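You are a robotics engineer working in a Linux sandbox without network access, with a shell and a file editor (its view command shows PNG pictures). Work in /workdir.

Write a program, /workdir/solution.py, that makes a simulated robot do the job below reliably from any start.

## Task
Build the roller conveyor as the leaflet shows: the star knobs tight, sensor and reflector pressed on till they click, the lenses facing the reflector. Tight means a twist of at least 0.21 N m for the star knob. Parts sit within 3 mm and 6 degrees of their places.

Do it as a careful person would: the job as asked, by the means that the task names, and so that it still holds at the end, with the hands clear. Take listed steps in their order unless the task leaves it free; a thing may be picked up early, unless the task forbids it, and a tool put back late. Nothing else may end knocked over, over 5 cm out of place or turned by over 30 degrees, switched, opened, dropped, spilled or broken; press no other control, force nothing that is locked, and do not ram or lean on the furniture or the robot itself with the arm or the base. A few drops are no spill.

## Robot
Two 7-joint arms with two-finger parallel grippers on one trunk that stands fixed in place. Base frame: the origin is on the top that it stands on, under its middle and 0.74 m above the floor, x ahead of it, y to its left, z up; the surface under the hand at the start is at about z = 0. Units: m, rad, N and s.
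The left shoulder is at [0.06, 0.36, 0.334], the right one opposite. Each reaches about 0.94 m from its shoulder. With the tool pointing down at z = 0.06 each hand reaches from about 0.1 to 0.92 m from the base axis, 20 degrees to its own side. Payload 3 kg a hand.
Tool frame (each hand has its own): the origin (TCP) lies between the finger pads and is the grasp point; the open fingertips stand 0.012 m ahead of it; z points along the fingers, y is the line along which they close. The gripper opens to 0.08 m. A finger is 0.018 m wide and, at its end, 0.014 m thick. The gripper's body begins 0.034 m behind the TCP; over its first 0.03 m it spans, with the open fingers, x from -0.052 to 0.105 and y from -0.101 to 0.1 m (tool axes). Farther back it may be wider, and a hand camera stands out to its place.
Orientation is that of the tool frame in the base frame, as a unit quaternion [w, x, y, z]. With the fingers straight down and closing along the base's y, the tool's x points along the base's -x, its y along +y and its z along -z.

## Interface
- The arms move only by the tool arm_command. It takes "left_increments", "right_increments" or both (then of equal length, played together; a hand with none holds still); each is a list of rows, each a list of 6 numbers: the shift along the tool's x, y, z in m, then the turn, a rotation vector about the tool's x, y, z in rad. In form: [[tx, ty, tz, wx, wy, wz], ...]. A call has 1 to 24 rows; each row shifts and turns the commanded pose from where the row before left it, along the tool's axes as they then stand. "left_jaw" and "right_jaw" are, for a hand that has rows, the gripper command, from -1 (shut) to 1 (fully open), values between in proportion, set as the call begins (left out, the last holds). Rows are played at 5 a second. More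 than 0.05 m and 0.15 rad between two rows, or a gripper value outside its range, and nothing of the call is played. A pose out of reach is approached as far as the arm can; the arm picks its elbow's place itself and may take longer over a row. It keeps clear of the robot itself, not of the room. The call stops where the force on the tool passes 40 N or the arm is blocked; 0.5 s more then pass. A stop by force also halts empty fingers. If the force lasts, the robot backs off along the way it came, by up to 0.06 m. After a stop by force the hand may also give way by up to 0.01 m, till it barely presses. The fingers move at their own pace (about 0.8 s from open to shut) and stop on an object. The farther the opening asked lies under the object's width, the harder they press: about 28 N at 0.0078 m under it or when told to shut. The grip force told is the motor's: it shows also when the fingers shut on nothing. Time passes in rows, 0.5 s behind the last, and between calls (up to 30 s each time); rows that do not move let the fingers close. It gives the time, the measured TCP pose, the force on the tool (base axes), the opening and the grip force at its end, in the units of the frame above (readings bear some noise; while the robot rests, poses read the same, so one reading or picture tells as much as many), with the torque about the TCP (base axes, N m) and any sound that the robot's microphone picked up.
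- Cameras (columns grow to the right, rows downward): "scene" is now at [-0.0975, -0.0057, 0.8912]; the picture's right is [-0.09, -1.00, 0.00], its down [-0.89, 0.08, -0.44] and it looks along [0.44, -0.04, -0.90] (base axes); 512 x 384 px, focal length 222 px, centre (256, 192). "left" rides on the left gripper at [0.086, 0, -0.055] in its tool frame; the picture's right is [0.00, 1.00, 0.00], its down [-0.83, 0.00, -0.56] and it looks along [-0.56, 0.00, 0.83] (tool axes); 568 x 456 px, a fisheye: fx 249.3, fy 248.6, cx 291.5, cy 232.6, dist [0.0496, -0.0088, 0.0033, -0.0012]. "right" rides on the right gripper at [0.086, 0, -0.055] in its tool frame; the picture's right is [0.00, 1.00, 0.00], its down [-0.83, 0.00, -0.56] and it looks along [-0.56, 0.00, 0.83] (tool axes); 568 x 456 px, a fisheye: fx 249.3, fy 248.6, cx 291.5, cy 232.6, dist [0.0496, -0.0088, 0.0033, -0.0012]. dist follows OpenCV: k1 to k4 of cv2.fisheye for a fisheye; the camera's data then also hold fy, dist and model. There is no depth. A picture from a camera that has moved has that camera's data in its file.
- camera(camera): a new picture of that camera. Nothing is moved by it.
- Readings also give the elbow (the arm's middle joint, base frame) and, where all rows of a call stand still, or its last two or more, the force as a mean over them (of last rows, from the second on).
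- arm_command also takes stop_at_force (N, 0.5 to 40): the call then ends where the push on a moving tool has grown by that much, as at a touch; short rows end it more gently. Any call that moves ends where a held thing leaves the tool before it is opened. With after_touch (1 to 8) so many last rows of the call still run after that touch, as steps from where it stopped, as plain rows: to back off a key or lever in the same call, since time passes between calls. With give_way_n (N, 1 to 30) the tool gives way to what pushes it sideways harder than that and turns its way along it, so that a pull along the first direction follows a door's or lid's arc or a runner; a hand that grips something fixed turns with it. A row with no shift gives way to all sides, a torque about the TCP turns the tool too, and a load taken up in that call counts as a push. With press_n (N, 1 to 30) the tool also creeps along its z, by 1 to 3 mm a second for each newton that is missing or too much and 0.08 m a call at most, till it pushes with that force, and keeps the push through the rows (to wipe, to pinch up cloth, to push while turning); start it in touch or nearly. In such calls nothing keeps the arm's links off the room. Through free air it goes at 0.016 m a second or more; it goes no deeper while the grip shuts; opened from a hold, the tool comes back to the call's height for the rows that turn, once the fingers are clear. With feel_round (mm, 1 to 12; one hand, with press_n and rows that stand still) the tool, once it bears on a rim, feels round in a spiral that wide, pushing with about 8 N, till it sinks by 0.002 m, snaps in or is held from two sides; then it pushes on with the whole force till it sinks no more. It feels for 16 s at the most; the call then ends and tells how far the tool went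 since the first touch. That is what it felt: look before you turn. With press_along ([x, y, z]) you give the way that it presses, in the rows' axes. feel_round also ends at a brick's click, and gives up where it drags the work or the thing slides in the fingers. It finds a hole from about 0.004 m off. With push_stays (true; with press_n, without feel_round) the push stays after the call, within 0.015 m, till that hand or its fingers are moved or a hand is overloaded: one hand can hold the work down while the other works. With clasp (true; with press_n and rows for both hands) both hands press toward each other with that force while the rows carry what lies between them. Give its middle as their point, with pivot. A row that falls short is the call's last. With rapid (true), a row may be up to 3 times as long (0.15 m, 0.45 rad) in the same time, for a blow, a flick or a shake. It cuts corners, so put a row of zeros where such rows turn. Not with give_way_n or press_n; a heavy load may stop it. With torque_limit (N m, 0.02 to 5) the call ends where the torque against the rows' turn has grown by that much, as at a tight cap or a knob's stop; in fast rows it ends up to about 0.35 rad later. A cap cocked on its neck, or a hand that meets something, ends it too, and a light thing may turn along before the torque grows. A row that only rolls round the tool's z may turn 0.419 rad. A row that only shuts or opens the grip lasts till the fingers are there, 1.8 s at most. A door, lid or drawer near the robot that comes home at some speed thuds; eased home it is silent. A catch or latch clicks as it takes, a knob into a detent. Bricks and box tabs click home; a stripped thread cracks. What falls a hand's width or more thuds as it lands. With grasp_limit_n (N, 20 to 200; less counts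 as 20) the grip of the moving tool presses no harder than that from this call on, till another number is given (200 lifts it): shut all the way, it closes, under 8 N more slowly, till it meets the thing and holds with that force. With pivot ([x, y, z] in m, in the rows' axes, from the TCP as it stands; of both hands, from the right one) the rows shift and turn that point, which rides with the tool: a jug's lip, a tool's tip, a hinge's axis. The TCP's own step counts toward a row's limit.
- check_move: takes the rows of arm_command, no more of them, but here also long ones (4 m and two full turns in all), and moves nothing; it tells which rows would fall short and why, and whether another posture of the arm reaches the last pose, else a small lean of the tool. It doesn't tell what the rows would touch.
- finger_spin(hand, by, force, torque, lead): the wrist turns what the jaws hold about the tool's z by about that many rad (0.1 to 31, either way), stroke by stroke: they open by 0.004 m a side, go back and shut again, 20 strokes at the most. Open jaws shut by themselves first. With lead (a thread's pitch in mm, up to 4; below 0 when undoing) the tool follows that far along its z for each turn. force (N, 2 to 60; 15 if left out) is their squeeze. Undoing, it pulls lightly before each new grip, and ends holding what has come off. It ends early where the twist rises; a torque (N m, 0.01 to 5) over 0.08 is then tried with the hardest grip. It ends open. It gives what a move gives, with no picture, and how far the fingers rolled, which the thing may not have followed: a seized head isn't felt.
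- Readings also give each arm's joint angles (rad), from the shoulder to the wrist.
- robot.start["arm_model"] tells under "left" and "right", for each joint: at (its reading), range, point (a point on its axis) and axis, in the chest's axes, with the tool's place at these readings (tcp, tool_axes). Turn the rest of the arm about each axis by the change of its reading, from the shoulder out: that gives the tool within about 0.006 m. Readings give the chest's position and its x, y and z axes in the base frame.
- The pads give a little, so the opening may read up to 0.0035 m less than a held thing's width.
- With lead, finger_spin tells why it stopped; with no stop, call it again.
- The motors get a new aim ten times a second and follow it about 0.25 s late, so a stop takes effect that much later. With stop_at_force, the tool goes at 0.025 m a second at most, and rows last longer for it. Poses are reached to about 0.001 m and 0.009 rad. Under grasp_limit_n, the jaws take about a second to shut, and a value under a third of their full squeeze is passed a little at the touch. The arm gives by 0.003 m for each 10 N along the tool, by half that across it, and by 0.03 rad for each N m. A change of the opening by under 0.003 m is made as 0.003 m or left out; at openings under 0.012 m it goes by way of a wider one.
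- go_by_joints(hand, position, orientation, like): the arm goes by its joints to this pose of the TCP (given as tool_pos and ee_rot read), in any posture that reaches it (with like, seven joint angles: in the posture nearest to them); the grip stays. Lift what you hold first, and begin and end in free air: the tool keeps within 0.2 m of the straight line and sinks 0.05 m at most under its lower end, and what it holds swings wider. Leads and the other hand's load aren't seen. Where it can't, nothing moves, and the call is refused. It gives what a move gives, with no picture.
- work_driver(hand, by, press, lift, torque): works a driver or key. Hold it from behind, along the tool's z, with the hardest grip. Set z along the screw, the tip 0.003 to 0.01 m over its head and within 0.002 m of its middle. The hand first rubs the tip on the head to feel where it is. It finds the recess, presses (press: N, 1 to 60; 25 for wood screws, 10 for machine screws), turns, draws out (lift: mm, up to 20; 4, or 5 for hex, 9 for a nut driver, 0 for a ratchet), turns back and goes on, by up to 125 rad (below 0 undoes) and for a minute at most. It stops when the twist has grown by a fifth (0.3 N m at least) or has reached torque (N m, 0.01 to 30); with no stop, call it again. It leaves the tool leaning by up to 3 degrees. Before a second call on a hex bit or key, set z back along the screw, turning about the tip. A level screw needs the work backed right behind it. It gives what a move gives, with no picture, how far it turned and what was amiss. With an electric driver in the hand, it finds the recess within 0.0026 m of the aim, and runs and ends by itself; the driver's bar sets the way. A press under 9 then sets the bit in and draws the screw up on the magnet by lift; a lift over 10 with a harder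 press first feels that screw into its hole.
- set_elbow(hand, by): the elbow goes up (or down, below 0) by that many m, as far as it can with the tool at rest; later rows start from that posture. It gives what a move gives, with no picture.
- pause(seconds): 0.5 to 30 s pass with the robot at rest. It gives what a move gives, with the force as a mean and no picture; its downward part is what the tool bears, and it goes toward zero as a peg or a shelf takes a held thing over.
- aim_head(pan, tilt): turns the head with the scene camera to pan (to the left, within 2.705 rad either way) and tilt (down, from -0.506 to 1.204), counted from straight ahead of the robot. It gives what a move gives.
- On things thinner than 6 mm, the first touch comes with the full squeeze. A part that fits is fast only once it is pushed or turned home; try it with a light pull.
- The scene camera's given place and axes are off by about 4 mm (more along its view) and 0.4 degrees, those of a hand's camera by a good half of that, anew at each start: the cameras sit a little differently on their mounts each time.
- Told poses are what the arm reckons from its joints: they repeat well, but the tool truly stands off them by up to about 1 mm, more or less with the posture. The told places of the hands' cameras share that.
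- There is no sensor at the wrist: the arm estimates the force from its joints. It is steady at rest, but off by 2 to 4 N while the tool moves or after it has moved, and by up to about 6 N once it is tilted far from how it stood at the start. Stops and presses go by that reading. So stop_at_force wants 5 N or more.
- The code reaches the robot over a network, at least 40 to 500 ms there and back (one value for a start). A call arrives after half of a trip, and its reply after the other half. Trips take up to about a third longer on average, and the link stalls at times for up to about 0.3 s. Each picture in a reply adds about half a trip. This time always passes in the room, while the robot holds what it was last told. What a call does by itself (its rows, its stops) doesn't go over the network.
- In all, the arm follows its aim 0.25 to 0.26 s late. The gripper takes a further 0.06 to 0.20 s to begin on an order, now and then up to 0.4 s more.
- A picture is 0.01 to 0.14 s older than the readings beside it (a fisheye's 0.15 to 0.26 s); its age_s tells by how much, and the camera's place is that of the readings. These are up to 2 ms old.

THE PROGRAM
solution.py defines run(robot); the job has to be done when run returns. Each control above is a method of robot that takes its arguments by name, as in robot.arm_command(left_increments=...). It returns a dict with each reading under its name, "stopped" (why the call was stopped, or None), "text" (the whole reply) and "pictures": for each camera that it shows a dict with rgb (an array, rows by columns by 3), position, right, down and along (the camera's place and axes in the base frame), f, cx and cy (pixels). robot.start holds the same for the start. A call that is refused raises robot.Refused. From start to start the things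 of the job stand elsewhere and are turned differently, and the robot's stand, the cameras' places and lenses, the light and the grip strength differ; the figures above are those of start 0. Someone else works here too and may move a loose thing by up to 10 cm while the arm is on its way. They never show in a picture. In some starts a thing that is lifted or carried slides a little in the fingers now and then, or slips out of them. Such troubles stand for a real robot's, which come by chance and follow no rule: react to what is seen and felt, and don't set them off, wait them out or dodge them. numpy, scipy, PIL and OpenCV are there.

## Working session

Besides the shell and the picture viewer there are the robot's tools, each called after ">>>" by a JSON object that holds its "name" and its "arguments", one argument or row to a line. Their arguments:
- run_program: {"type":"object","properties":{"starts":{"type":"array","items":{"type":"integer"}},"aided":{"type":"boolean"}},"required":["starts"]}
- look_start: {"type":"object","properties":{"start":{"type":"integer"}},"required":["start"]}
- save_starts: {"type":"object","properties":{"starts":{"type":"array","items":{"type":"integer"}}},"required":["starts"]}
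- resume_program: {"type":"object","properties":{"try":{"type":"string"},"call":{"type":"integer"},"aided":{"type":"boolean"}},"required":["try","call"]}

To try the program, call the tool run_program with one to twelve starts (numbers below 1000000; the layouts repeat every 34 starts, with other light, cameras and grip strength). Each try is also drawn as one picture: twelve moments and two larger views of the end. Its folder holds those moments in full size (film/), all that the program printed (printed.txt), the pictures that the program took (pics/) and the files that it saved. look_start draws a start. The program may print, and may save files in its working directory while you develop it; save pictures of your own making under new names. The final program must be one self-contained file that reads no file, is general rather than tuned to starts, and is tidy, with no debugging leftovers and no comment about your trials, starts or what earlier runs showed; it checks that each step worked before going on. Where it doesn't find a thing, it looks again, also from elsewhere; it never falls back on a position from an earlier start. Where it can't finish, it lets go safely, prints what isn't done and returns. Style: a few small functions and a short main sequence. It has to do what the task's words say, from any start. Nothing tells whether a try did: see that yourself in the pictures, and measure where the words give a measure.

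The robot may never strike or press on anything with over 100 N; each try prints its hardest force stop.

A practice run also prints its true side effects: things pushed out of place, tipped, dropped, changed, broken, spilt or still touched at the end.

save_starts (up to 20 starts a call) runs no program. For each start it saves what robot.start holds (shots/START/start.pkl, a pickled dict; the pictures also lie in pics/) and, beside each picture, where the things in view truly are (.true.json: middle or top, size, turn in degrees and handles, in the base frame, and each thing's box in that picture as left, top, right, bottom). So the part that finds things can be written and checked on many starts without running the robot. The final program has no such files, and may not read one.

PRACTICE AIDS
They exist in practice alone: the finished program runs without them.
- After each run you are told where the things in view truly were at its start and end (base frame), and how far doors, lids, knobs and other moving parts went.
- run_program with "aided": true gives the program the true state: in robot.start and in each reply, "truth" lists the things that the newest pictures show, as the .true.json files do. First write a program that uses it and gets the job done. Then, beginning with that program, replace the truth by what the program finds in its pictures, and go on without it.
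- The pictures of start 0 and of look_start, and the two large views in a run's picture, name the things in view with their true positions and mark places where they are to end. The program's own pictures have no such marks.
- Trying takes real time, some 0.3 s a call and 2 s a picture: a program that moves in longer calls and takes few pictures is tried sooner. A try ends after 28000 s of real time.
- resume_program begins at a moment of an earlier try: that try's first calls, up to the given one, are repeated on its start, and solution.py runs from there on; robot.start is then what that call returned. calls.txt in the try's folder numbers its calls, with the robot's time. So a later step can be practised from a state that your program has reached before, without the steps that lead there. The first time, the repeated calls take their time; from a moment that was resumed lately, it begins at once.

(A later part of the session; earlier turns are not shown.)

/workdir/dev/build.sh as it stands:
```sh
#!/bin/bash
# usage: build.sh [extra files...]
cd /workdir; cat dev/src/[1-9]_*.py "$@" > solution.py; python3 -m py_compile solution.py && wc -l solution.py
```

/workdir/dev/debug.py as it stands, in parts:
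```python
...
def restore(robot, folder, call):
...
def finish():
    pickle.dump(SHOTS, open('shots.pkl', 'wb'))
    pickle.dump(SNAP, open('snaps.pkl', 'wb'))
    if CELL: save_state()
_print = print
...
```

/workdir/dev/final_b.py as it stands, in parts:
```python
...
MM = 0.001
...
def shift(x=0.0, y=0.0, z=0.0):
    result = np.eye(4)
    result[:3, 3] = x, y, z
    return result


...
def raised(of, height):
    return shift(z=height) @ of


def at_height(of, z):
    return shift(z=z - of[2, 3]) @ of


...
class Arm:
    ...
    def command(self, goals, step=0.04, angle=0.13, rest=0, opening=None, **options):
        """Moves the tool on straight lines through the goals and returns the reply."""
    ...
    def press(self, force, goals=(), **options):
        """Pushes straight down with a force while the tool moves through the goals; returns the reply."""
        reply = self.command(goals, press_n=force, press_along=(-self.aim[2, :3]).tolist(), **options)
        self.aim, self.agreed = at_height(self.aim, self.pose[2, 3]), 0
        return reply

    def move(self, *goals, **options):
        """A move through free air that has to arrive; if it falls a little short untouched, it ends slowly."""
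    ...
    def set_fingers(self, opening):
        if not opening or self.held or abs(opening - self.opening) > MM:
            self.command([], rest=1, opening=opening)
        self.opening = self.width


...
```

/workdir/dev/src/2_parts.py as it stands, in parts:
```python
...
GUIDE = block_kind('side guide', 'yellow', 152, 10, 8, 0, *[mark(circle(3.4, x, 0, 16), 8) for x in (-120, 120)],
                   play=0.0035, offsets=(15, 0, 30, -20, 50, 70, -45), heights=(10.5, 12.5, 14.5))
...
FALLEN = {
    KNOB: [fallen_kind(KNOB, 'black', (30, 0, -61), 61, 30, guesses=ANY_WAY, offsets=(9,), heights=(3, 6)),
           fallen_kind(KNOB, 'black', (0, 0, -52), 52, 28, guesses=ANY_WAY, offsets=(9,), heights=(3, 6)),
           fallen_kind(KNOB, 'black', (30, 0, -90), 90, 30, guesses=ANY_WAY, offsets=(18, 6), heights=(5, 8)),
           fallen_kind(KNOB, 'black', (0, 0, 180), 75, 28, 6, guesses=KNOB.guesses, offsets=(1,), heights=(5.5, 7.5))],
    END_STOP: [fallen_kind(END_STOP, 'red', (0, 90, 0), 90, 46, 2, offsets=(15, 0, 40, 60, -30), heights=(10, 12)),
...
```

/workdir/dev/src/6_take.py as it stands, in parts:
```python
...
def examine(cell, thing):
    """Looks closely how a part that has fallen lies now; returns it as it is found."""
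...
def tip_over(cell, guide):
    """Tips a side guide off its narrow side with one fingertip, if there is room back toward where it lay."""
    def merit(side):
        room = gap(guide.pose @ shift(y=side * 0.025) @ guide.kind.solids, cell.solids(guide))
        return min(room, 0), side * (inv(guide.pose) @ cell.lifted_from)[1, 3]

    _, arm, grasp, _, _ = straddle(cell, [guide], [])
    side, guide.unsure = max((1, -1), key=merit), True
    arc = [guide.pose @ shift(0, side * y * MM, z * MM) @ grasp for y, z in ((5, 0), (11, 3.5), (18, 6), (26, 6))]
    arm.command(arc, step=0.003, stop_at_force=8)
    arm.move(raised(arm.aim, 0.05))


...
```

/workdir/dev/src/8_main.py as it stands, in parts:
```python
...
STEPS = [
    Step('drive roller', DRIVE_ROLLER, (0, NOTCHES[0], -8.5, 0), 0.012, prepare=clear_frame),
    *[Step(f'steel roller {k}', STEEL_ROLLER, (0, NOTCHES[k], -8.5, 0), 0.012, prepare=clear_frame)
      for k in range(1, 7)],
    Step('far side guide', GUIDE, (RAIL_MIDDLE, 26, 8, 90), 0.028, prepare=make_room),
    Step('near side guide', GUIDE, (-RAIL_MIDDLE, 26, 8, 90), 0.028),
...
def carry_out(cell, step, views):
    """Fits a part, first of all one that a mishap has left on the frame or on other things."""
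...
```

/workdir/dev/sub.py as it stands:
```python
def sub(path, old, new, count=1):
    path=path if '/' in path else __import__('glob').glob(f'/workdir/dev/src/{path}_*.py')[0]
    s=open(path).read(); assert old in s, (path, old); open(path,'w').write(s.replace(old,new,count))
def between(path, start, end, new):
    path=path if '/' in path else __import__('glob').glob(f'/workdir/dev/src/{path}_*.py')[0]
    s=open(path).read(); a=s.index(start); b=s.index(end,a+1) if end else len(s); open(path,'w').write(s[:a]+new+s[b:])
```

```bash
cd /workdir; cat dev/lg.sh; grep -n "STEP\|PRINT" runs/044_start394/log.txt | cut -c1-160; grep -n "stop_at_force': 8" runs/044_start394/log.txt | cut -c1-220 | head -20
```

```text
#!/bin/bash
# lg.sh run from to : compact log between call numbers
awk -v a=$2 -v b=$3 '{ if (match($0,/#[0-9]+\]/)) n=substr($0,RSTART+1,RLENGTH-2)+0; if (n>=a && n<=b) print }' /workdir/runs/$1/log.txt | sed -E 's/^\[ *[0-9.]+ //; s/arm_command/cmd/; s/ +/ /g; s/stopped in row ([0-9]+) \([a-z]+ hand\): /STOP\1 /; s/the force on the tool changed by as much as was asked/touch/; s/; the commanded pose is now the measured one//; s/\{\}//; s/stop_at_force/saf/; s/'"'"'//g' | cut -c1-${4:-200}
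51:[ 373.1 #254] STEP far side guide
99:[ 460.9 #295] STEP near side guide
241:[ 657.1 #440] PRINT near side guide: the side guide does not get upright
264:[ 683.3 #459] STEP near side guide
424:[1008.6 #629] PRINT near side guide: the side guide does not get upright
448:[1035.4 #649] STEP near side guide
602:[1359.6 #810] PRINT near side guide: the side guide does not get upright
626:[1387.0 #830] STEP near side guide
774:[1683.5 #982] PRINT near side guide: the side guide does not get upright
798:[1708.6 #1002] STEP near side guide
944:[2002.6 #1151] PRINT near side guide: the side guide does not get upright
968:[2028.8 #1171] STEP near side guide
1116:[2333.0 #1323] PRINT near side guide: the side guide does not get upright
1139:[2358.7 #1342] STEP near side guide
1303:[2705.6 #1518] PRINT near side guide: the side guide does not get upright
92:[ 453.4 #291] arm_command right 17 {'stop_at_force': 8} [483.3  56.4 107.4] F [-3.7 -0.2  0.1] T -0.02 w 0.0192 stopped in row 6 (right hand): the force on the tool changed by as much as was asked 
110:[ 476.3 #305] arm_command right 11 {'stop_at_force': 8} [189.4 130.9  34.9] F [-2.2  0.  -0.5] T -0.11 w 0.0273  
133:[ 515.0 #331] arm_command right 11 {'stop_at_force': 8} [201.1 101.   35.1] F [-0.5 -0.3  0.3] T -0.03 w 0.0273  
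150:[ 537.5 #348] arm_command right 11 {'stop_at_force': 8} [213.   90.2  34.7] F [-2.   0.7  1.2] T 0.08 w 0.0273  
169:[ 562.6 #368] arm_command right 11 {'stop_at_force': 8} [217.3  91.7  35.2] F [-2.   0.9  0. ] T -0.05 w 0.0273  
188:[ 588.5 #388] arm_command right 11 {'stop_at_force': 8} [220.8  96.4  35.2] F [-1.9  0.   0.4] T 0.0 w 0.0273  
205:[ 610.7 #405] arm_command right 11 {'stop_at_force': 8} [225.5  97.3  34.9] F [-2.7  1.4 -0.4] T -0.1 w 0.0273  
222:[ 632.8 #422] arm_command right 11 {'stop_at_force': 8} [231.1  98.7  34.8] F [-2.6  0.5  0.1] T -0.12 w 0.0273  
239:[ 656.1 #439] arm_command right 11 {'stop_at_force': 8} [235.1 102.2  34.9] F [-1.2 -0.3  0.6] T -0.06 w 0.0273  
287:[ 751.0 #485] arm_command right 11 {'stop_at_force': 8} [241.3 101.3  34.6] F [-2.7  0.1  0.1] T -0.1 w 0.0283  
306:[ 778.8 #505] arm_command right 11 {'stop_at_force': 8} [239.1  95.2  33.3] F [-1.5  0.9  0.1] T -0.08 w 0.0283 stopped in row 8 (right hand): the force on the tool changed by as much as was asked 
323:[ 810.6 #522] arm_command right 11 {'stop_at_force': 8} [257.9  98.5  34.2] F [-2.4  1.7  1.1] T -0.11 w 0.0283  
342:[ 848.9 #542] arm_command right 11 {'stop_at_force': 8} [272.   72.4  34.2] F [-2.2  0.2  0.7] T -0.02 w 0.0283  
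365:[ 897.5 #568] arm_command right 11 {'stop_at_force': 8} [279.4 103.   35.3] F [-1.4  0.8  0.1] T -0.06 w 0.0283  
388:[ 943.2 #594] arm_command right 11 {'stop_at_force': 8} [284.1  91.5  34.4] F [-3.8  0.6  1.1] T -0.09 w 0.028 stopped in row 11 (right hand): the force on the tool changed by as much as was asked 
405:[ 975.5 #611] arm_command right 11 {'stop_at_force': 8} [249.1  41.   34. ] F [-1.9  1.1 -0.3] T -0.03 w 0.0283  
422:[1007.6 #628] arm_command right 11 {'stop_at_force': 8} [246.   41.8  34. ] F [-2.   0.3  0.1] T -0.07 w 0.0283  
473:[1113.3 #678] arm_command right 11 {'stop_at_force': 8} [241.5  67.7  34.5] F [-1.  -0.9  0.2] T -0.08 w 0.0283  
492:[1148.3 #698] arm_command right 11 {'stop_at_force': 8} [238.9  67.9  34.3] F [-1.6 -0.5 -0.5] T -0.12 w 0.0283  
509:[1180.4 #715] arm_command right 11 {'stop_at_force': 8} [236.2  68.9  34.6] F [-1.7  0.6 -1.8] T -0.14 w 0.0283  
```

View /workdir/runs/044_start394/film.png

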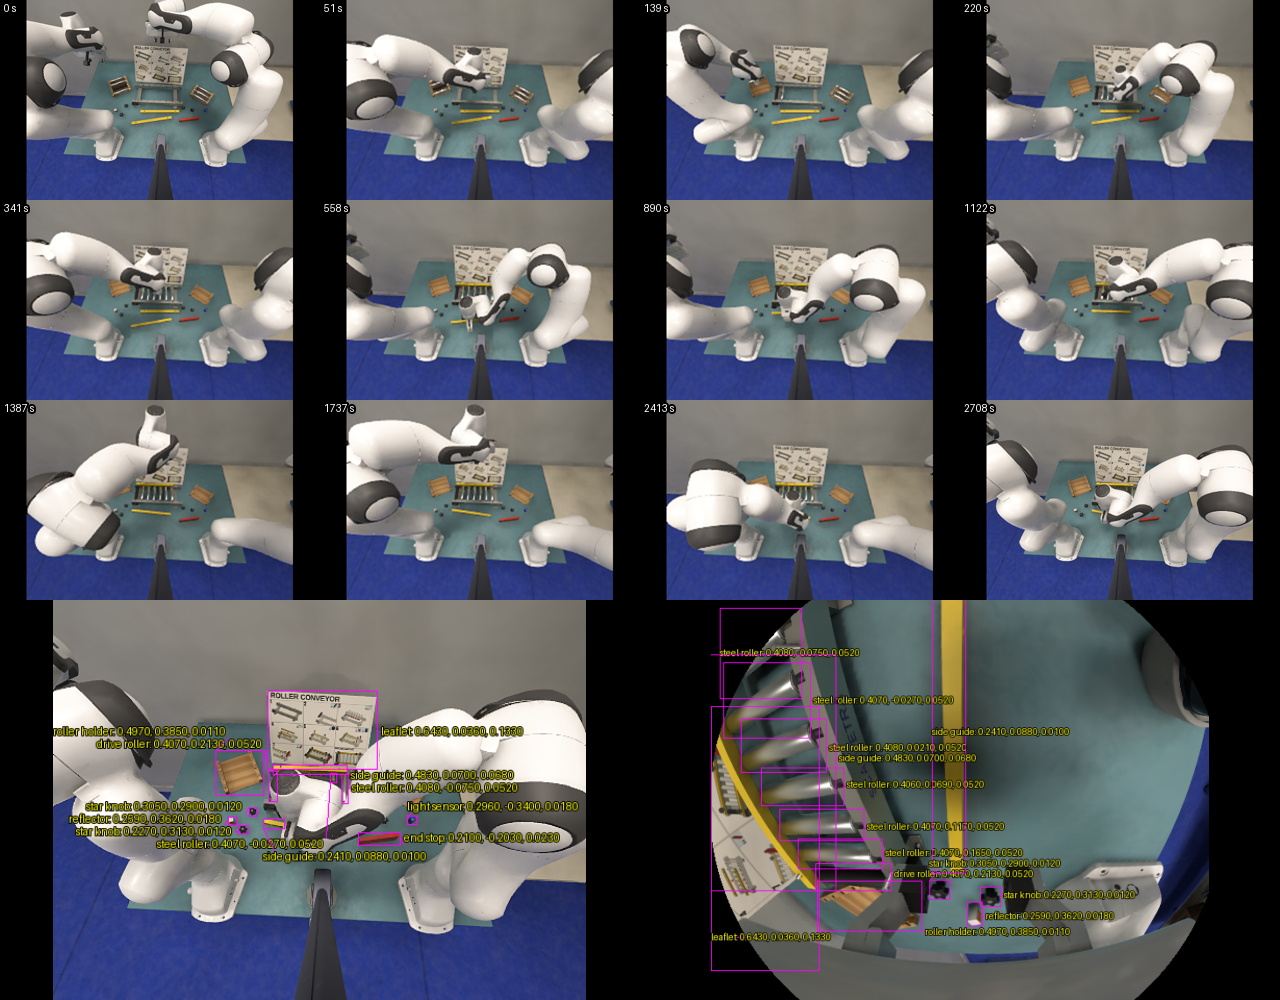

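```bash
cd /workdir; cp dev/final_b.py solution.py; grep -n "def command" -A48 dev/src/4_arm.py; dev/lg.sh 044_start394 240 310 170 | sed -n 1,75p
```

```text
163:    def command(self, goals, step=0.04, angle=0.13, rest=0, opening=None, **options):
164-        """Moves the tool on straight lines through the goals and returns the reply."""
165-        poses = line([self.aim, *goals], step, angle)
166-        rows = [difference(a, b).round(6).tolist() for a, b in zip(poses, poses[1:])] + [[0.0] * 6] * rest
167-        if opening is not None:
168-            self.opening = min(opening, OPEN)
169-            options[f'{self.name}_jaw'] = 2 * self.opening / OPEN - 1
170-        for first in range(0, len(rows), 24):
171-            reply = self.cell.do('arm_command', **{f'{self.name}_increments': rows[first:first + 24]}, **options)
172-            if reply['stopped'] or 'out of reach' in reply['text']:
173-                break
174-        self.aim = poses[-1]
175-        if 'now the measured one' in (reply['stopped'] or '') or 'out of reach' in reply['text']:
176-            self.aim, self.agreed = self.pose, 1
177-        elif reply['stopped']:
178-            self.aim = min(line(poses, 0.0003, 0.005), key=lambda on: norm(difference(on, self.pose) * LEVER))
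179-            self.agreed = 2
180-        return reply
181-
182-    def reckon(self):
183-        """Keeps the commanded pose in step with the readings, which scatter a little round it in free air."""
184-        error = difference(self.aim, self.pose)
185-        self.agreed = 1 if norm(error[:3]) > 2 * MM or norm(error[3:]) > 0.015 else min(self.agreed + 1, 6)
186-        self.aim = self.aim @ pose(error[:3] / self.agreed, error[3:] / self.agreed)
187-
188-    def press(self, force, goals=(), **options):
189-        """Pushes straight down with a force while the tool moves through the goals; returns the reply."""
190-        reply = self.command(goals, press_n=force, press_along=(-self.aim[2, :3]).tolist(), **options)
191-        self.aim, self.agreed = at_height(self.aim, self.pose[2, 3]), 0
192-        return reply
193-
194-    def move(self, *goals, **options):
195-        """A move through free air that has to arrive; if it falls a little short untouched, it ends slowly."""
196-        stopped = self.command(goals, **options)['stopped'] or ''
197-        self.reckon()
198-        if 'force' not in stopped and 'left the tool' not in stopped and 4 * MM < apart(self.pose, goals[-1]) < 0.05:
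199-            stopped = self.command(goals[-1:], step=0.005, stop_at_force=12)['stopped']
200-            self.reckon()
201-        if stopped or apart(self.pose, goals[-1]) > 8 * MM:
202-            self.shunned.append(self.pose)
203-            raise Trouble(f'the {self.name} hand was held up: {stopped or "it fell short"}')
204-
205-    def verdict(self, waypoints):
206-        """What the robot says to a move through the waypoints."""
207-        poses = line([self.aim, *waypoints], 1, 1)
208-        rows = [difference(a, b).round(6).tolist() for a, b in zip(poses, poses[1:])]
209-        return self.cell.robot.check_move(**{f'{self.name}_increments': rows})['text']
210-
211-    def in_reach(self, waypoints):
#241] cmd left 12  [479.1 -31.3 239.7] F [-1.3 0.5 -0.4] T 0.09 w 0.0311 
#242] look left 11
#244] cmd left 24  [360.4 720.5 379.3] F [-1.3 0.7 -0.7] T 0.15 w 0.0311 
#245] cmd left 1  [360.6 720.1 379.3] F [-1.2 0.7 -0.7] T 0.15 w 0.0311 
#247] cmd right 15  [ 440.3 -350. 280.3] F [-1.8 1.5 1.3] T 0.14 w 0.0301 
#248] look right 12
#250] cmd right 13  [479.5 -29.2 239.3] F [-1.3 1.7 0.9] T 0.21 w 0.0301 
#251] look right 13
#253] cmd right 12  [496.9 42.8 369.9] F [-1.6 0.2 1.1] T -0.04 w 0.0301 
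#254] look right 14
#254] find leaflet [14] [[545.46 39.07 5.78][-0.08 0.08 -2.75]]
#254] find rack [10, 11, 12, 13] [[497.11 384.35 9.53][ 0.29 -0.11 116.9 ]]
#254] find rack [10, 11, 12, 13] [[ 440.04 -326.67 8.63][-0.11 -0.02 56.23]]
#254] find steel roller [10, 11, 12, 13] []
#254] find side guide [10, 11, 12, 13] [[270.33 19.56 7.29][ 0.84 0.91 92.69], 360[175.41 76.33 9.86][ 0.29 0.4 102.81]]
#254] find star knob [10, 11, 12, 13] [[304.68 290.26 10.57][-0.02 -0.02 58.93], [227.05 312.81 10.53][ 0.03 -0.08 43.45], [ 306.83 -164.66 9.9 ][-0.06 -0.1 32.05], [ 290
#254] find light sensor [10, 11, 12, 13] [[ 295. -340.68 16.28][-0.28 0.01 23.43]]
#254] find reflector [10, 11, 12, 13] [[258. 361.91 17.05][ 0.1 -0.02 18.46]]
#254] find end stop [10, 11, 12, 13] [[ 209.76 -202.37 21.51][ 0.1 -0.03 99.99]]
#254] STEP far side guide
#256] cmd right 11  [250. 73.6 64.8] F [-1.5 0.2 1.7] T 0.08 w 0.0301 
#257] look right 15
#259] cmd right 7  [379.1 0.1 199.3] F [-1.2 1. 0.4] T -0.11 w 0.0301 
#260] go_by_joints right 0  [242.3 91. 200.5] F [-1.2 1.2 -0.7] T -0.1 w 0.0301 {like: array([ 1.05, 0.02, 0.13, 2.43, -0. , 0.7 , 1.53]), off: 0.2}
#262] cmd right 5  [182.7 129.1 64.3] F [-1.6 2.2 0.3] T 0.09 w 0.0301 
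#263] look right 16
#265] cmd right 7  [242.4 90.4 280.7] F [-1.8 0.9 -1.4] T -0.21 w 0.0301 
#266] go_by_joints right 0  [379.8 0.1 199.8] F [-1. 1.6 0.3] T -0.1 w 0.0301 {like: array([-0.7 , 0.43, 1.54, 2.41, -0.61, 0.82, 0.94]), off: 0.04}
#268] cmd right 8  [156.5 -6.7 105.1] F [-1.5 0.5 0.8] T -0.02 w 0.0301 
#269] look right 17
#269] find side guide [15, 16, 17] [360[175.42 76.47 9.75][ -0.44 -0.34 102.59]]
#271] cmd right 12  [497.1 42.6 370.4] F [-1.5 -0.2 0. ] T 0.03 w 0.0301 
#272] look right 18
#272] find leaflet [18] [[545.8 39.17 5.85][-0.11 0.02 -2.79]]
#273] cmd right 1 {right_jaw: -0.32500000000000007} [497. 42.6 370.1] F [-1.5 -0.1 -0.1] T 0.03 w 0.0269 
#275] cmd right 2  [497. 42.6 370.1] F [-1.5 -0.2 0. ] T 0.02 w 0.0269 
#276] go_by_joints right 0  [303.1 3.3 200. ] F [-2.7 0.4 -0.6] T 0.08 w 0.0269 {like: array([ 2.01, -0.25, -1.04, 2.62, -0.56, 0.65, -0.19]), off: 0.07}
#278] cmd right 5  [270.3 4. 81.5] F [-1.4 1.5 -0.8] T 0.08 w 0.0269 
#279] look right 19
#279] fit side guide [19] [-0.34 -0.03 0.39][-0.07 0.2 -0.22] 0.88 ERR [-0.8 0.7 0.4] yaw -0.5 tilt 0.2/0
#280] cmd right 3 {saf: 12} [270.6 4.4 39.8] F [-1.6 1.5 0.3] T 0.16 w 0.0269 
#281] look right 20
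#281] fit side guide [20] [-2. -0.12 0.14][-0.05 -0.11 -0.04] 0.90 ERR [-2.7 0.5 0.1] yaw -0.6 tilt 0.1/0
#281] fit side guide [19, 20] [2.27 0. 0. ][-0.13 0.11 -0. ] 0.84 ERR [-0.5 0.5 0. ] yaw -0.6 tilt 0.2/0
#282] cmd right 2 {saf: 12} [269.8 4.3 21.8] F [-2.4 0.8 -1. ] T 0.1 w 0.0269 
#283] cmd right 1 {right_jaw: -1.0} [269.8 4.1 21.7] F [-1.4 0.6 0.7] T 0.1 w 0.0199 
#284] cmd right 4  [269.3 4.2 72.5] F [-1.9 1.3 -2.3] T -0.12 w 0.0199 
#285] look right 21
#285] fit side guide [21] [-2. -0.01 -0. ][ 0. -0. -0.2] 0.84 ERR [-1.7 0. 0.2] yaw -0.6 tilt 9.2/0
#285] fit side guide [21] [ 0.27 -0.01 -0.04][ 0.02 0.13 -0.21] 0.80 ERR [0.5 0. 0.1] yaw -0.6 tilt 9.1/0
#287] cmd right 10  [483.6 55.9 124.4] F [-0.7 1. -0.8] T 0.08 w 0.0192 
#288] look right 22
#288] fit side guide [22] [-0. 0.22 -0. ][-0. 0. 0.] 0.83 ERR [-2. -0.3 -0. ] yaw -0.0 tilt 0.3/7
#288] fit side guide [22] [-0. 0.21 -0.14][-0.02 0.02 0. ] 0.84 ERR [-2. -0.3 -0.2] yaw -0.0 tilt 0.2/7
#288] fit frame [22] [-0.24 0.41 0.56][-0.02 0.05 -0.22] 0.77 
#289] cmd right 2 {saf: 10} [483.3 56. 113. ] F [-1.3 1.8 -2.2] T 0.1 w 0.0192 
#290] look right 23
#290] fit side guide [23] [-0. -0.02 -0. ][ 0. 0. -0.01] 0.84 ERR [-1.9 -0.1 -0.4] yaw -0.0 tilt 0.3/7
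#290] fit side guide [23] [-0. -0.02 -0.26][ 0. 0.2 -0.01] 0.85 ERR [-1.9 -0.1 -0.7] yaw -0.0 tilt 0.1/7
#290] fit frame [23] [-0.16 0.29 0.67][-0.02 0.07 -0.22] 0.77 
#291] cmd right 17 {saf: 8} [483.3 56.4 107.4] F [-3.7 -0.2 0.1] T -0.02 w 0.0192 STOP6 touch 
#292] cmd right 2 {press_n: 8, feel_round: 2.5} [483.5 54.7 82.5] F [-1.4 -0.1 1.7] T 0.05 w 0.0192 STOP2 it sank and bears again, or is held from two sides {the right to
#293] cmd right 1 {right_jaw: -0.32500000000000007} [483.5 54.8 82.5] F [-1.3 0.1 1.5] T 0.05 w 0.0273 
#294] cmd right 3  [483.4 55. 132.7] F [-1.8 -0.4 -0.4] T -0.06 w 0.0273 
#295] look right 24
#295] fit side guide [24] [-1.26 0.3 0.56][-0. -0.14 0.04] 0.83 ERR [-2.4 0.1 -0.1] yaw -0.3 tilt 0.1/0
#295] fit side guide [24] [-2. 0.34 1.22][-0.99 -0.08 0.03] 0.81 ERR [-4.3 -0.1 1.2] yaw -0.3 tilt 1.4/0
#295] STEP near side guide
#297] cmd right 4  [421.6 21.7 199.8] F [-1.9 0.2 0.2] T -0.1 w 0.0273 
#298] go_by_joints right 0  [163.9 124.8 200. ] F [-0.8 1.7 0.3] T -0.2 w 0.0273 {like: array([ 0.18, 0.12, 1.18, 2.39, -0.18, 0.71, -3.44]), off: 0.02}
#300] cmd right 4  [164.4 125.2 87.5] F [-0.1 1.8 1.1] T 0.17 w 0.0273 
#301] look right 25
#301] fit side guide [25] [-0.61 0.32 0.66][ 0. -0.16 -0. ] 0.92 ERR [-0.2 -0.2 0.7] yaw -0.4 tilt 0.2/90
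#302] cmd right 3 {saf: 12} [164.7 124.7 44.9] F [-4. 2.1 0.6] T 0.14 w 0.0273 
#303] look right 26
```

```bash
cd /workdir; PYTHONPATH=dev:$PYTHONPATH python3 - <<'E'
from sub import *
sub('6','''    """Tips a side guide off its narrow side with one fingertip, if there is room back toward where it lay."""''','''    """Tips a side guide off its narrow side: one fingertip bears on its upper edge and draws that over."""''')
sub('6','''    arc = [guide.pose @ shift(0, side * y * MM, z * MM) @ grasp for y, z in ((5, 0), (11, 3.5), (18, 6), (26, 6))]
    arm.command(arc, step=0.003, stop_at_force=8)
''','''    start, end = (guide.pose @ shift(y=side * (y - arm.width / 2)) @ grasp for y in (0.003, 0.021))
    arm.move(raised(arm.aim, 0.008), raised(start, 0.008))
    arm.command([start], step=0.002, stop_at_force=5)
    arm.press(5, [at_height(end, arm.aim[2, 3])], step=0.002)
''')
E
cat > dev/m_g.py <<'E'

def run(robot):
    try:
        c = restore(robot, '044_start394', 272); left, right = c.arms
        for a in c.arms: a.held = None; a.opening = a.width; a.aim = a.pose
        left.parked, right.parked = True, False
        right.set_fingers(.03); right.command([at_height(right.aim, .2)])
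        c.lifted_from = shift(.195, .076, .008)
        g = next(t for t in c.things if t.kind in FALLEN[GUIDE])
        for _ in range(2):
            tip_over(c, g); g = examine(c, g)
            _print([(np.round(t['centre'], 4), t['yaw'], t['tilt']) for t in SHOTS[-1]['truth'] if t['name'] == 'side guide'], g.kind.righting)
            if not g.kind.righting: break
    except Exception:
        _print(traceback.format_exc()[-600:])
    finish()
E
dev/build.sh dev/debug.py dev/m_g.py
```

```text
2002 solution.py
```

>>> {"name": "resume_program", "arguments": {
  "try": "runs/043_start394",
  "call": 209,
  "aided": true
}}

```text
start 394: the program ran to its end; ended at 336 s after 28 calls; force stops 0; side effects: none; picture: runs/045_start394/film.png
truly, at the start (base frame, m): drive roller middle [0.478, 0.375, 0.02], turned -63.0 degrees; steel roller middle [0.437, 0.354, 0.02], turned -63.0 degrees; steel roller middle [0.519, 0.395, 0.02], turned -63.0 degrees; steel roller middle [0.56, 0.416, 0.02], turned -63.0 degrees; steel roller middle [0.402, -0.3, 0.02], turned -124.0 degrees; steel roller middle [0.44, -0.326, 0.02], turned -124.0 degrees; steel roller middle [0.478, -0.351, 0.02], turned -124.0 degrees; side guide middle [0.195, 0.076, 0.008], turned -79.0 degrees; side guide middle [0.271, 0.02, 0.008], turned -87.0 degrees; end stop middle [0.21, -0.203, 0.023], turned 10.0 degrees; star knob middle [0.227, 0.313, 0.012], turned -77.0 degrees; star knob middle [0.307, -0.165, 0.012], turned -88.0 degrees; star knob middle [0.305, 0.29, 0.012], turned -121.0 degrees; star knob middle [0.291, -0.234, 0.012], turned -100.0 degrees; light sensor middle [0.296, -0.34, 0.018], turned -65.0 degrees; reflector middle [0.259, 0.362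, 0.018], turned -73.0 degrees
truly, at the end (base frame, m): drive roller middle [0.407, 0.213, 0.052], turned 180.0 degrees; steel roller middle [0.407, 0.165, 0.052], turned 0.0 degrees; steel roller middle [0.407, 0.117, 0.052], turned 0.0 degrees; steel roller middle [0.406, 0.069, 0.052], turned -180.0 degrees; steel roller middle [0.408, -0.075, 0.052], turned 0.0 degrees; steel roller middle [0.408, 0.021, 0.052], turned 0.0 degrees; steel roller middle [0.407, -0.027, 0.052], turned 0.0 degrees; side guide middle [0.187, 0.079, 0.008], turned -75.0 degrees; side guide middle [0.271, 0.02, 0.008], turned -87.0 degrees; end stop middle [0.21, -0.203, 0.023], turned 10.0 degrees; star knob middle [0.227, 0.313, 0.012], turned -77.0 degrees; star knob middle [0.307, -0.165, 0.012], turned -88.0 degrees; star knob middle [0.305, 0.29, 0.012], turned -121.0 degrees; star knob middle [0.291, -0.234, 0.012], turned -100.0 degrees; light sensor middle [0.296, -0.34, 0.018], turned -65.0 degrees; reflector middle [0.259, 0.362, 0.018], turned -73.0 degrees
[(array([0.19, 0.08, 0.01]), -75.0, 0), (array([0.27, 0.02, 0.01]), -87.0, 0)] 0
```

```bash
cd /workdir; dev/lg.sh 045_start394 272 310 170 | grep -v "fit \|look" ; cat > dev/m_g.py <<'E'

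def run(robot):
    try:
        c = restore(robot, '044_start394', 272); left, right = c.arms
        for a in c.arms: a.held = None; a.opening = a.width; a.aim = a.pose
        left.parked, right.parked = True, False
        right.set_fingers(.03); right.command([at_height(right.aim, .2)])
        c.lifted_from = shift(.155, .076, .008)
        g = next(t for t in c.things if t.kind in FALLEN[GUIDE])
        for _ in range(2):
            tip_over(c, g); g = examine(c, g)
            _print([(np.round(t['centre'], 4)*1000, t['yaw'], t['tilt']) for t in SHOTS[-1]['truth'] if t['name'] == 'side guide'], g.kind.righting)
            if not g.kind.righting: break
        if not g.kind.righting:
            for s in STEPS:
                if s.kind is GUIDE: carry_out(c, s, False)
    except Exception:
        _print(traceback.format_exc()[-600:])
    finish()
E
dev/build.sh dev/debug.py dev/m_g.py; cat dev/src/8_main.py | sed -n 1,140p
```

```text
#273] cmd right 1 {right_jaw: -0.25} [191.1 94.1 150.5] F [-0.8 -0.3 -0.4] T -0.15 w 0.0301 
#274] cmd right 2  [191.5 94.4 200.3] F [-0.9 0.3 -0.8] T -0.08 w 0.0301 
#275] cmd right 1 {right_jaw: -0.30000000000000004} [191.4 94.3 200.2] F [-1. 0.3 -0.6] T -0.08 w 0.0269 
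#277] cmd right 7  [164.2 125.4 88.7] F [-1.5 2.9 -0.4] T 0.05 w 0.0269 
#279] cmd right 3 {saf: 12} [163.8 124.2 45.1] F [-0.8 1.3 1.4] T 0.16 w 0.0269 
#281] cmd right 2 {saf: 12} [164.5 124.4 29.2] F [-1.5 -0.1 0.9] T 0.1 w 0.0269 
#282] cmd right 2  [154. 122.7 36.9] F [-1.9 0.9 1.2] T 0.09 w 0.0269 
#283] cmd right 5 {saf: 5} [153.5 122.7 32.3] F [-1.6 0.4 0.6] T 0.24 w 0.0269 STOP5 touch 
#284] cmd right 10 {press_n: 5} [171.8 125.9 26.7] F [-1.8 0.6 0.3] T 0.1 w 0.0269 
#285] cmd right 2  [171.3 126.1 76.7] F [-2.5 0.7 -0.7] T 0.02 w 0.0269 
#287] cmd right 5  [172. 127. 200.2] F [-0.7 0.8 -1. ] T -0.08 w 0.0269 
#288] go_by_joints right 0  [289.3 51. 199.8] F [-2. 0.8 0.1] T -0.08 w 0.0269 {like: array([ 0.93, -0.02, 0.13, 2.48, 0.01, 0.69, 1.1 ]), off: 0.42}
#290] cmd right 5  [249.9 72.2 66. ] F [-1.7 0.7 1.2] T 0.19 w 0.0269 
#293] cmd right 6  [183. 129.1 65.8] F [-1.6 0.9 -1.1] T 0.04 w 0.0269 
#296] cmd right 7  [241.8 90.2 280.2] F [-2.4 0.5 -1.1] T -0.04 w 0.0269 
#297] go_by_joints right 0  [380. 0.3 199.5] F [-1.3 1.8 -0.3] T -0.06 w 0.0269 {like: array([-0.7 , 0.41, 1.54, 2.41, -0.59, 0.81, 0.92]), off: 0.03}
#299] cmd right 8  [156.2 -7.6 106.2] F [-1.6 0. 0.3] T -0.05 w 0.0269 
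#300] find side guide [2, 3, 4] [[186.84 78.51 7.63][ -0.54 -0.66 105.33]]
2005 solution.py
# ---------------------------------------------------------------- the job

@dataclass
class Step:
    name: str
    kind: Kind
    place: tuple  # x, y, z in mm and the turn in degrees, in the frame's axes
    depth: float  # of its seat
    left: float = 0.003  # of that depth, at most, when the part is laid in
    fasten: callable = None
    prepare: callable = None

    def targets(self, frame):
        ways = 1 if self.fasten is press_on else self.kind.symmetry
        return [frame @ shift(*np.array(self.place[:3]) * MM) @ turn(z=(self.place[3] + 360 * k / ways) * DEG)
                for k in range(ways)]


STEPS = [
    Step('drive roller', DRIVE_ROLLER, (0, NOTCHES[0], -8.5, 0), 0.012, prepare=clear_frame),
    *[Step(f'steel roller {k}', STEEL_ROLLER, (0, NOTCHES[k], -8.5, 0), 0.012, prepare=clear_frame)
      for k in range(1, 7)],
    Step('far side guide', GUIDE, (RAIL_MIDDLE, 26, 8, 90), 0.028, prepare=make_room),
    Step('near side guide', GUIDE, (-RAIL_MIDDLE, 26, 8, 90), 0.028),
    *[Step(f'star knob {k + 1}', KNOB, (x, y, 27.5, 0), 0.012, 0.01, screw_on, free_knobs)
      for k, (y, x) in enumerate(product(STUDS, (RAIL_MIDDLE, -RAIL_MIDDLE)))],
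    Step('light sensor', SENSOR, (RAIL_MIDDLE, PEG, 18, 180), 0.011, 0.008, press_on),
    Step('reflector', REFLECTOR, (-RAIL_MIDDLE, PEG, 18, 0), 0.011, 0.008, press_on),
    Step('end stop', END_STOP, (0, SLOT, -1, 0), 0.024)]


def put_in(cell, step, things):
    """Fetches one of the things and lowers it into its seat; returns the arm and the seat."""
    if not things:
        raise Trouble(f'no loose {step.kind.name} is to be seen')
    arm, target = fetch(cell, things, step.targets(cell.frame.pose), step.depth + 0.015)
    cell.heard = ''
    return arm, lower(cell, arm, target, step.depth, step.left)


def carry_out(cell, step, views):
    """Fits a part, first of all one that a mishap has left on the frame or on other things."""
    track_down(cell, step, views)
    if step.prepare:
        step.prepare(cell)
    target, parts = step.targets(cell.frame.pose)[0], cell.loose(step.kind) + cell.fallen(step.kind)
    odd = [thing for thing in parts if thing.perched or thing.unsure][:1]
    at_seat = odd and odd[0].perched and odd[0].kind is step.kind and norm((odd[0].pose - target)[:2, 3]) < 5 * MM
    if at_seat and step.kind is KNOB:
        arm, seat = grasp_one(cell, odd, [])[0], upright(odd[0].pose, target[2, 3])
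    elif at_seat and in_place(odd[0], target):
        odd[0].fitted = True
        return
    else:
        arm, seat = put_in(cell, step, odd or cell.loose(step.kind) or parts[:1])
    thing = arm.held
    if step.fasten:
        step.fasten(arm, seat)
    release(arm)
    check_seat(cell, arm, thing, seat)


def install(cell, step):
    """Carries a step out; after a mishap it lets go, looks the table over and tries again."""
    for attempt in range(7):
        try:
            return carry_out(cell, step, look_again(cell, attempt) if attempt else [])
        except Trouble as trouble:
            print(f'{step.name}: {trouble}')
            let_go(cell)
    raise Trouble(f'gave up on the {step.name}')


def run(robot):
    cell, open_steps = Cell(robot), list(STEPS)
    try:
        survey(cell)
        while open_steps:
            install(cell, open_steps[0])
            open_steps.pop(0)
    except Trouble as trouble:
        print(f'Stopped: {trouble}. Not done: {", ".join(step.name for step in open_steps)}.')
    for arm in cell.arms:
        with suppress(Trouble):
            arm.move(at_height(arm.aim, max(arm.aim[2, 3], 0.25)))
            cell.make_way(cell.other(arm))
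```

>>> {"name": "resume_program", "arguments": {
  "try": "runs/043_start394",
  "call": 209,
  "aided": true
}}

```text
start 394: the program ran to its end; ended at 383 s after 60 calls; force stops 0; side effects: none; picture: runs/046_start394/film.png
truly, at the start (base frame, m): drive roller middle [0.478, 0.375, 0.02], turned -63.0 degrees; steel roller middle [0.437, 0.354, 0.02], turned -63.0 degrees; steel roller middle [0.519, 0.395, 0.02], turned -63.0 degrees; steel roller middle [0.56, 0.416, 0.02], turned -63.0 degrees; steel roller middle [0.402, -0.3, 0.02], turned -124.0 degrees; steel roller middle [0.44, -0.326, 0.02], turned -124.0 degrees; steel roller middle [0.478, -0.351, 0.02], turned -124.0 degrees; side guide middle [0.195, 0.076, 0.008], turned -79.0 degrees; side guide middle [0.271, 0.02, 0.008], turned -87.0 degrees; end stop middle [0.21, -0.203, 0.023], turned 10.0 degrees; star knob middle [0.227, 0.313, 0.012], turned -77.0 degrees; star knob middle [0.307, -0.165, 0.012], turned -88.0 degrees; star knob middle [0.305, 0.29, 0.012], turned -121.0 degrees; star knob middle [0.291, -0.234, 0.012], turned -100.0 degrees; light sensor middle [0.296, -0.34, 0.018], turned -65.0 degrees; reflector middle [0.259, 0.362, 0.018], turned -73.0 degrees
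truly, at the end (base frame, m): drive roller middle [0.407, 0.213, 0.052], turned 180.0 degrees; steel roller middle [0.407, 0.165, 0.052], turned 0.0 degrees; steel roller middle [0.407, 0.117, 0.052], turned 0.0 degrees; steel roller middle [0.406, 0.069, 0.052], turned -180.0 degrees; steel roller middle [0.408, -0.075, 0.052], turned 0.0 degrees; steel roller middle [0.408, 0.021, 0.052], turned 0.0 degrees; steel roller middle [0.407, -0.027, 0.052], turned 0.0 degrees; side guide middle [0.171, 0.077, 0.01], turned -76.0 degrees; side guide middle [0.271, 0.02, 0.008], turned -87.0 degrees; end stop middle [0.21, -0.203, 0.023], turned 10.0 degrees; star knob middle [0.227, 0.313, 0.012], turned -77.0 degrees; star knob middle [0.307, -0.165, 0.012], turned -88.0 degrees; star knob middle [0.305, 0.29, 0.012], turned -121.0 degrees; star knob middle [0.291, -0.234, 0.012], turned -100.0 degrees; light sensor middle [0.296, -0.34, 0.018], turned -65.0 degrees; reflector middle [0.259, 0.362, 0.018], turned -73.0 degrees
[(array([173.,  77.,  10.]), -77.0, 90), (array([271.,  20.,   8.]), -87.0, 0)] 360
[(array([171.,  77.,  10.]), -76.0, 90), (array([271.,  20.,   8.]), -87.0, 0)] 360
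```

```bash
cd /workdir; dev/lg.sh 046_start394 276 335 170 | grep -v "look\|go_by" | head -60
```

```text
#277] cmd right 7  [164.2 125.4 88.7] F [-1.5 2.9 -0.4] T 0.05 w 0.0269 
#278] fit side guide [0] [-0.63 0.45 0.78][-0. -0.21 -0.01] 0.92 ERR [-0.3 -0.1 0.8] yaw -0.4 tilt 0.2/90
#279] cmd right 3 {saf: 12} [163.8 124.2 45.1] F [-0.8 1.3 1.4] T 0.16 w 0.0269 
#280] fit side guide [1] [ 0.17 -0.15 0.88][0.01 0.16 0.04] 0.95 ERR [-0.1 -0.2 0.9] yaw -0.4 tilt 0.2/90
#280] fit side guide [0, 1] [-0.09 0.04 0.96][-0.02 0.1 -0.01] 0.92 ERR [-0.2 -0.2 1. ] yaw -0.4 tilt 0.1/90
#281] cmd right 2 {saf: 12} [164.5 124.4 29.2] F [-1.5 -0.1 0.9] T 0.1 w 0.0269 
#282] cmd right 2  [174.6 126.5 36.5] F [-2. 0.4 1.1] T 0.12 w 0.0269 
#283] cmd right 4 {saf: 5} [174.3 126.4 32.3] F [-2.1 0.6 -0.2] T 0.19 w 0.0269 STOP4 touch 
#284] cmd right 10 {press_n: 5} [157.3 123. 27.1] F [-1.1 1.5 0.1] T 0.05 w 0.0269 
#285] cmd right 2  [157.6 122.5 76.8] F [-1.9 1.1 -1. ] T -0.02 w 0.0269 
#287] cmd right 5  [156.3 123.6 200.2] F [-1.4 1.4 -0.6] T -0.04 w 0.0269 
#290] cmd right 5  [249.6 72.8 65.5] F [-1.7 0.4 0. ] T 0.1 w 0.0269 
#293] cmd right 6  [182.8 129.1 65.9] F [-1.3 1. -0.5] T 0.04 w 0.0269 
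#296] cmd right 7  [241.4 90.5 279.9] F [-1.5 0.9 -0.3] T -0.08 w 0.0269 
#299] cmd right 8  [155.5 -7.1 106.2] F [-1.7 0. 0.1] T -0.06 w 0.0269 
#300] find side guide [2, 3, 4] [360[173.37 76.77 9.46][ -0.31 -0.24 103.33]]
#301] cmd right 1 {right_jaw: -0.30000000000000004} [155.9 -7.1 106.3] F [-1.6 -0.1 0. ] T -0.06 w 0.0269 
#303] cmd right 8  [379.9 0.2 200.2] F [-2. 1.1 0. ] T -0.05 w 0.0269 
#306] cmd right 4  [161.8 125.5 87.3] F [-2.3 1.3 0.1] T 0.07 w 0.0269 
#307] fit side guide [5] [-0.55 0.29 0.5 ][-0. -0.18 -0.03] 0.92 ERR [-0.9 -0. 0.5] yaw 0.3 tilt 0.2/90
#308] cmd right 3 {saf: 12} [161.8 124.4 44.6] F [-1.2 0.8 0.7] T 0.13 w 0.0269 
#309] fit side guide [6] [-0.25 -0.29 0.71][ 0. 0.27 -0.01] 0.95 ERR [-1.1 -0.3 0.7] yaw 0.3 tilt 0.3/90
#309] fit side guide [5, 6] [0.06 0.09 0.71][-0.05 0.29 -0.01] 0.86 ERR [-1.1 -0.2 0.7] yaw 0.3 tilt 0.3/90
#310] cmd right 2 {saf: 12} [161.8 125.1 28.7] F [-0.7 0.9 1.1] T 0.22 w 0.0269 
#311] cmd right 2  [171.4 127.5 36.4] F [-1.8 0. 0.4] T 0.12 w 0.0269 
#312] cmd right 4 {saf: 5} [171.8 127.4 32. ] F [-0.2 0.3 1.5] T 0.2 w 0.0269 STOP4 touch 
#313] cmd right 9 {press_n: 5} [154.4 123.1 28.6] F [-0.1 -0.8 0. ] T 0.07 w 0.0269 
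#314] cmd right 2  [154.2 123.1 77.8] F [-2.6 -0.3 -0.1] T -0.26 w 0.0269 
#316] cmd right 5  [154.2 122.8 200.3] F [-2.2 1.3 -1.3] T -0.06 w 0.0269 
#319] cmd right 5  [247.8 72.4 65.7] F [-1.7 -0.6 0.5] T -0.03 w 0.0269 
#322] cmd right 5  [247.8 73.1 199.8] F [-0.5 -0.1 -1.2] T -0.16 w 0.0269 
#325] cmd right 5  [180.8 129.6 65.4] F [-0.9 -0.4 -0.1] T 0.06 w 0.0269 
#328] cmd right 7  [240.7 89.3 280.2] F [-0.4 0.9 -1.2] T -0.02 w 0.0269 
#331] cmd right 8  [154.1 -7.5 105.3] F [-1.4 0.1 1.3] T 0.01 w 0.0269 
#332] find side guide [7, 8, 9] [360[171.49 76.88 9.97][ -0.31 -0.37 103.94]]
```

```bash
cd /workdir; PYTHONPATH=dev:$PYTHONPATH python3 - <<'E'
from sub import *
sub('6','''for y in (0.003, 0.021))''','''for y in (0.0015, 0.019))''')
sub('6','''    arm.press(5, [at_height(end, arm.aim[2, 3])], step=0.002)
''','''    arm.press(6, rest=4)
    arm.press(6, [at_height(end, arm.aim[2, 3])], step=0.001)
''')
E
sed -n '/^def tip_over/,/^def stand_up/p' dev/src/6_take.py; dev/build.sh dev/debug.py dev/m_g.py
```

```text
def tip_over(cell, guide):
    """Tips a side guide off its narrow side: one fingertip bears on its upper edge and draws that over."""
    def merit(side):
        room = gap(guide.pose @ shift(y=side * 0.025) @ guide.kind.solids, cell.solids(guide))
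        return min(room, 0), side * (inv(guide.pose) @ cell.lifted_from)[1, 3]

    _, arm, grasp, _, _ = straddle(cell, [guide], [])
    side, guide.unsure = max((1, -1), key=merit), True
    start, end = (guide.pose @ shift(y=side * (y - arm.width / 2)) @ grasp for y in (0.0015, 0.019))
    arm.move(raised(arm.aim, 0.008), raised(start, 0.008))
    arm.command([start], step=0.002, stop_at_force=5)
    arm.press(6, rest=4)
    arm.press(6, [at_height(end, arm.aim[2, 3])], step=0.001)
    arm.move(raised(arm.aim, 0.05))


def stand_up(cell, thing):
2006 solution.py
```

>>> {"name": "resume_program", "arguments": {
  "try": "runs/043_start394",
  "call": 209,
  "aided": true
}}

```text
start 394: the program ran to its end; ended at 405 s after 75 calls; force stops 0; side effects: none; picture: runs/047_start394/film.png
truly, at the start (base frame, m): drive roller middle [0.478, 0.375, 0.02], turned -63.0 degrees; steel roller middle [0.437, 0.354, 0.02], turned -63.0 degrees; steel roller middle [0.519, 0.395, 0.02], turned -63.0 degrees; steel roller middle [0.56, 0.416, 0.02], turned -63.0 degrees; steel roller middle [0.402, -0.3, 0.02], turned -124.0 degrees; steel roller middle [0.44, -0.326, 0.02], turned -124.0 degrees; steel roller middle [0.478, -0.351, 0.02], turned -124.0 degrees; side guide middle [0.195, 0.076, 0.008], turned -79.0 degrees; side guide middle [0.271, 0.02, 0.008], turned -87.0 degrees; end stop middle [0.21, -0.203, 0.023], turned 10.0 degrees; star knob middle [0.227, 0.313, 0.012], turned -77.0 degrees; star knob middle [0.307, -0.165, 0.012], turned -88.0 degrees; star knob middle [0.305, 0.29, 0.012], turned -121.0 degrees; star knob middle [0.291, -0.234, 0.012], turned -100.0 degrees; light sensor middle [0.296, -0.34, 0.018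], turned -65.0 degrees; reflector middle [0.259, 0.362, 0.018], turned -73.0 degrees
truly, at the end (base frame, m): drive roller middle [0.407, 0.213, 0.052], turned 180.0 degrees; steel roller middle [0.407, 0.165, 0.052], turned 0.0 degrees; steel roller middle [0.407, 0.117, 0.052], turned 0.0 degrees; steel roller middle [0.406, 0.069, 0.052], turned -180.0 degrees; steel roller middle [0.408, -0.075, 0.052], turned 0.0 degrees; steel roller middle [0.408, 0.021, 0.052], turned 0.0 degrees; steel roller middle [0.407, -0.027, 0.052], turned 0.0 degrees; side guide middle [0.483, 0.07, 0.068], turned 90.0 degrees; side guide middle [0.33, 0.068, 0.068], turned -90.0 degrees; end stop middle [0.21, -0.203, 0.023], turned 10.0 degrees; star knob middle [0.227, 0.313, 0.012], turned -77.0 degrees; star knob middle [0.307, -0.165, 0.012], turned -88.0 degrees; star knob middle [0.305, 0.29, 0.012], turned -121.0 degrees; star knob middle [0.291, -0.234, 0.012], turned -100.0 degrees; light sensor middle [0.296, -0.34, 0.018], turned -65.0 degrees; reflector middle [0.259, 0.362, 0.018], turned -73.0 degrees
[(array([162.,  75.,   8.]), -80.0, 180), (array([271.,  20.,   8.]), -87.0, 0)] 0
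```

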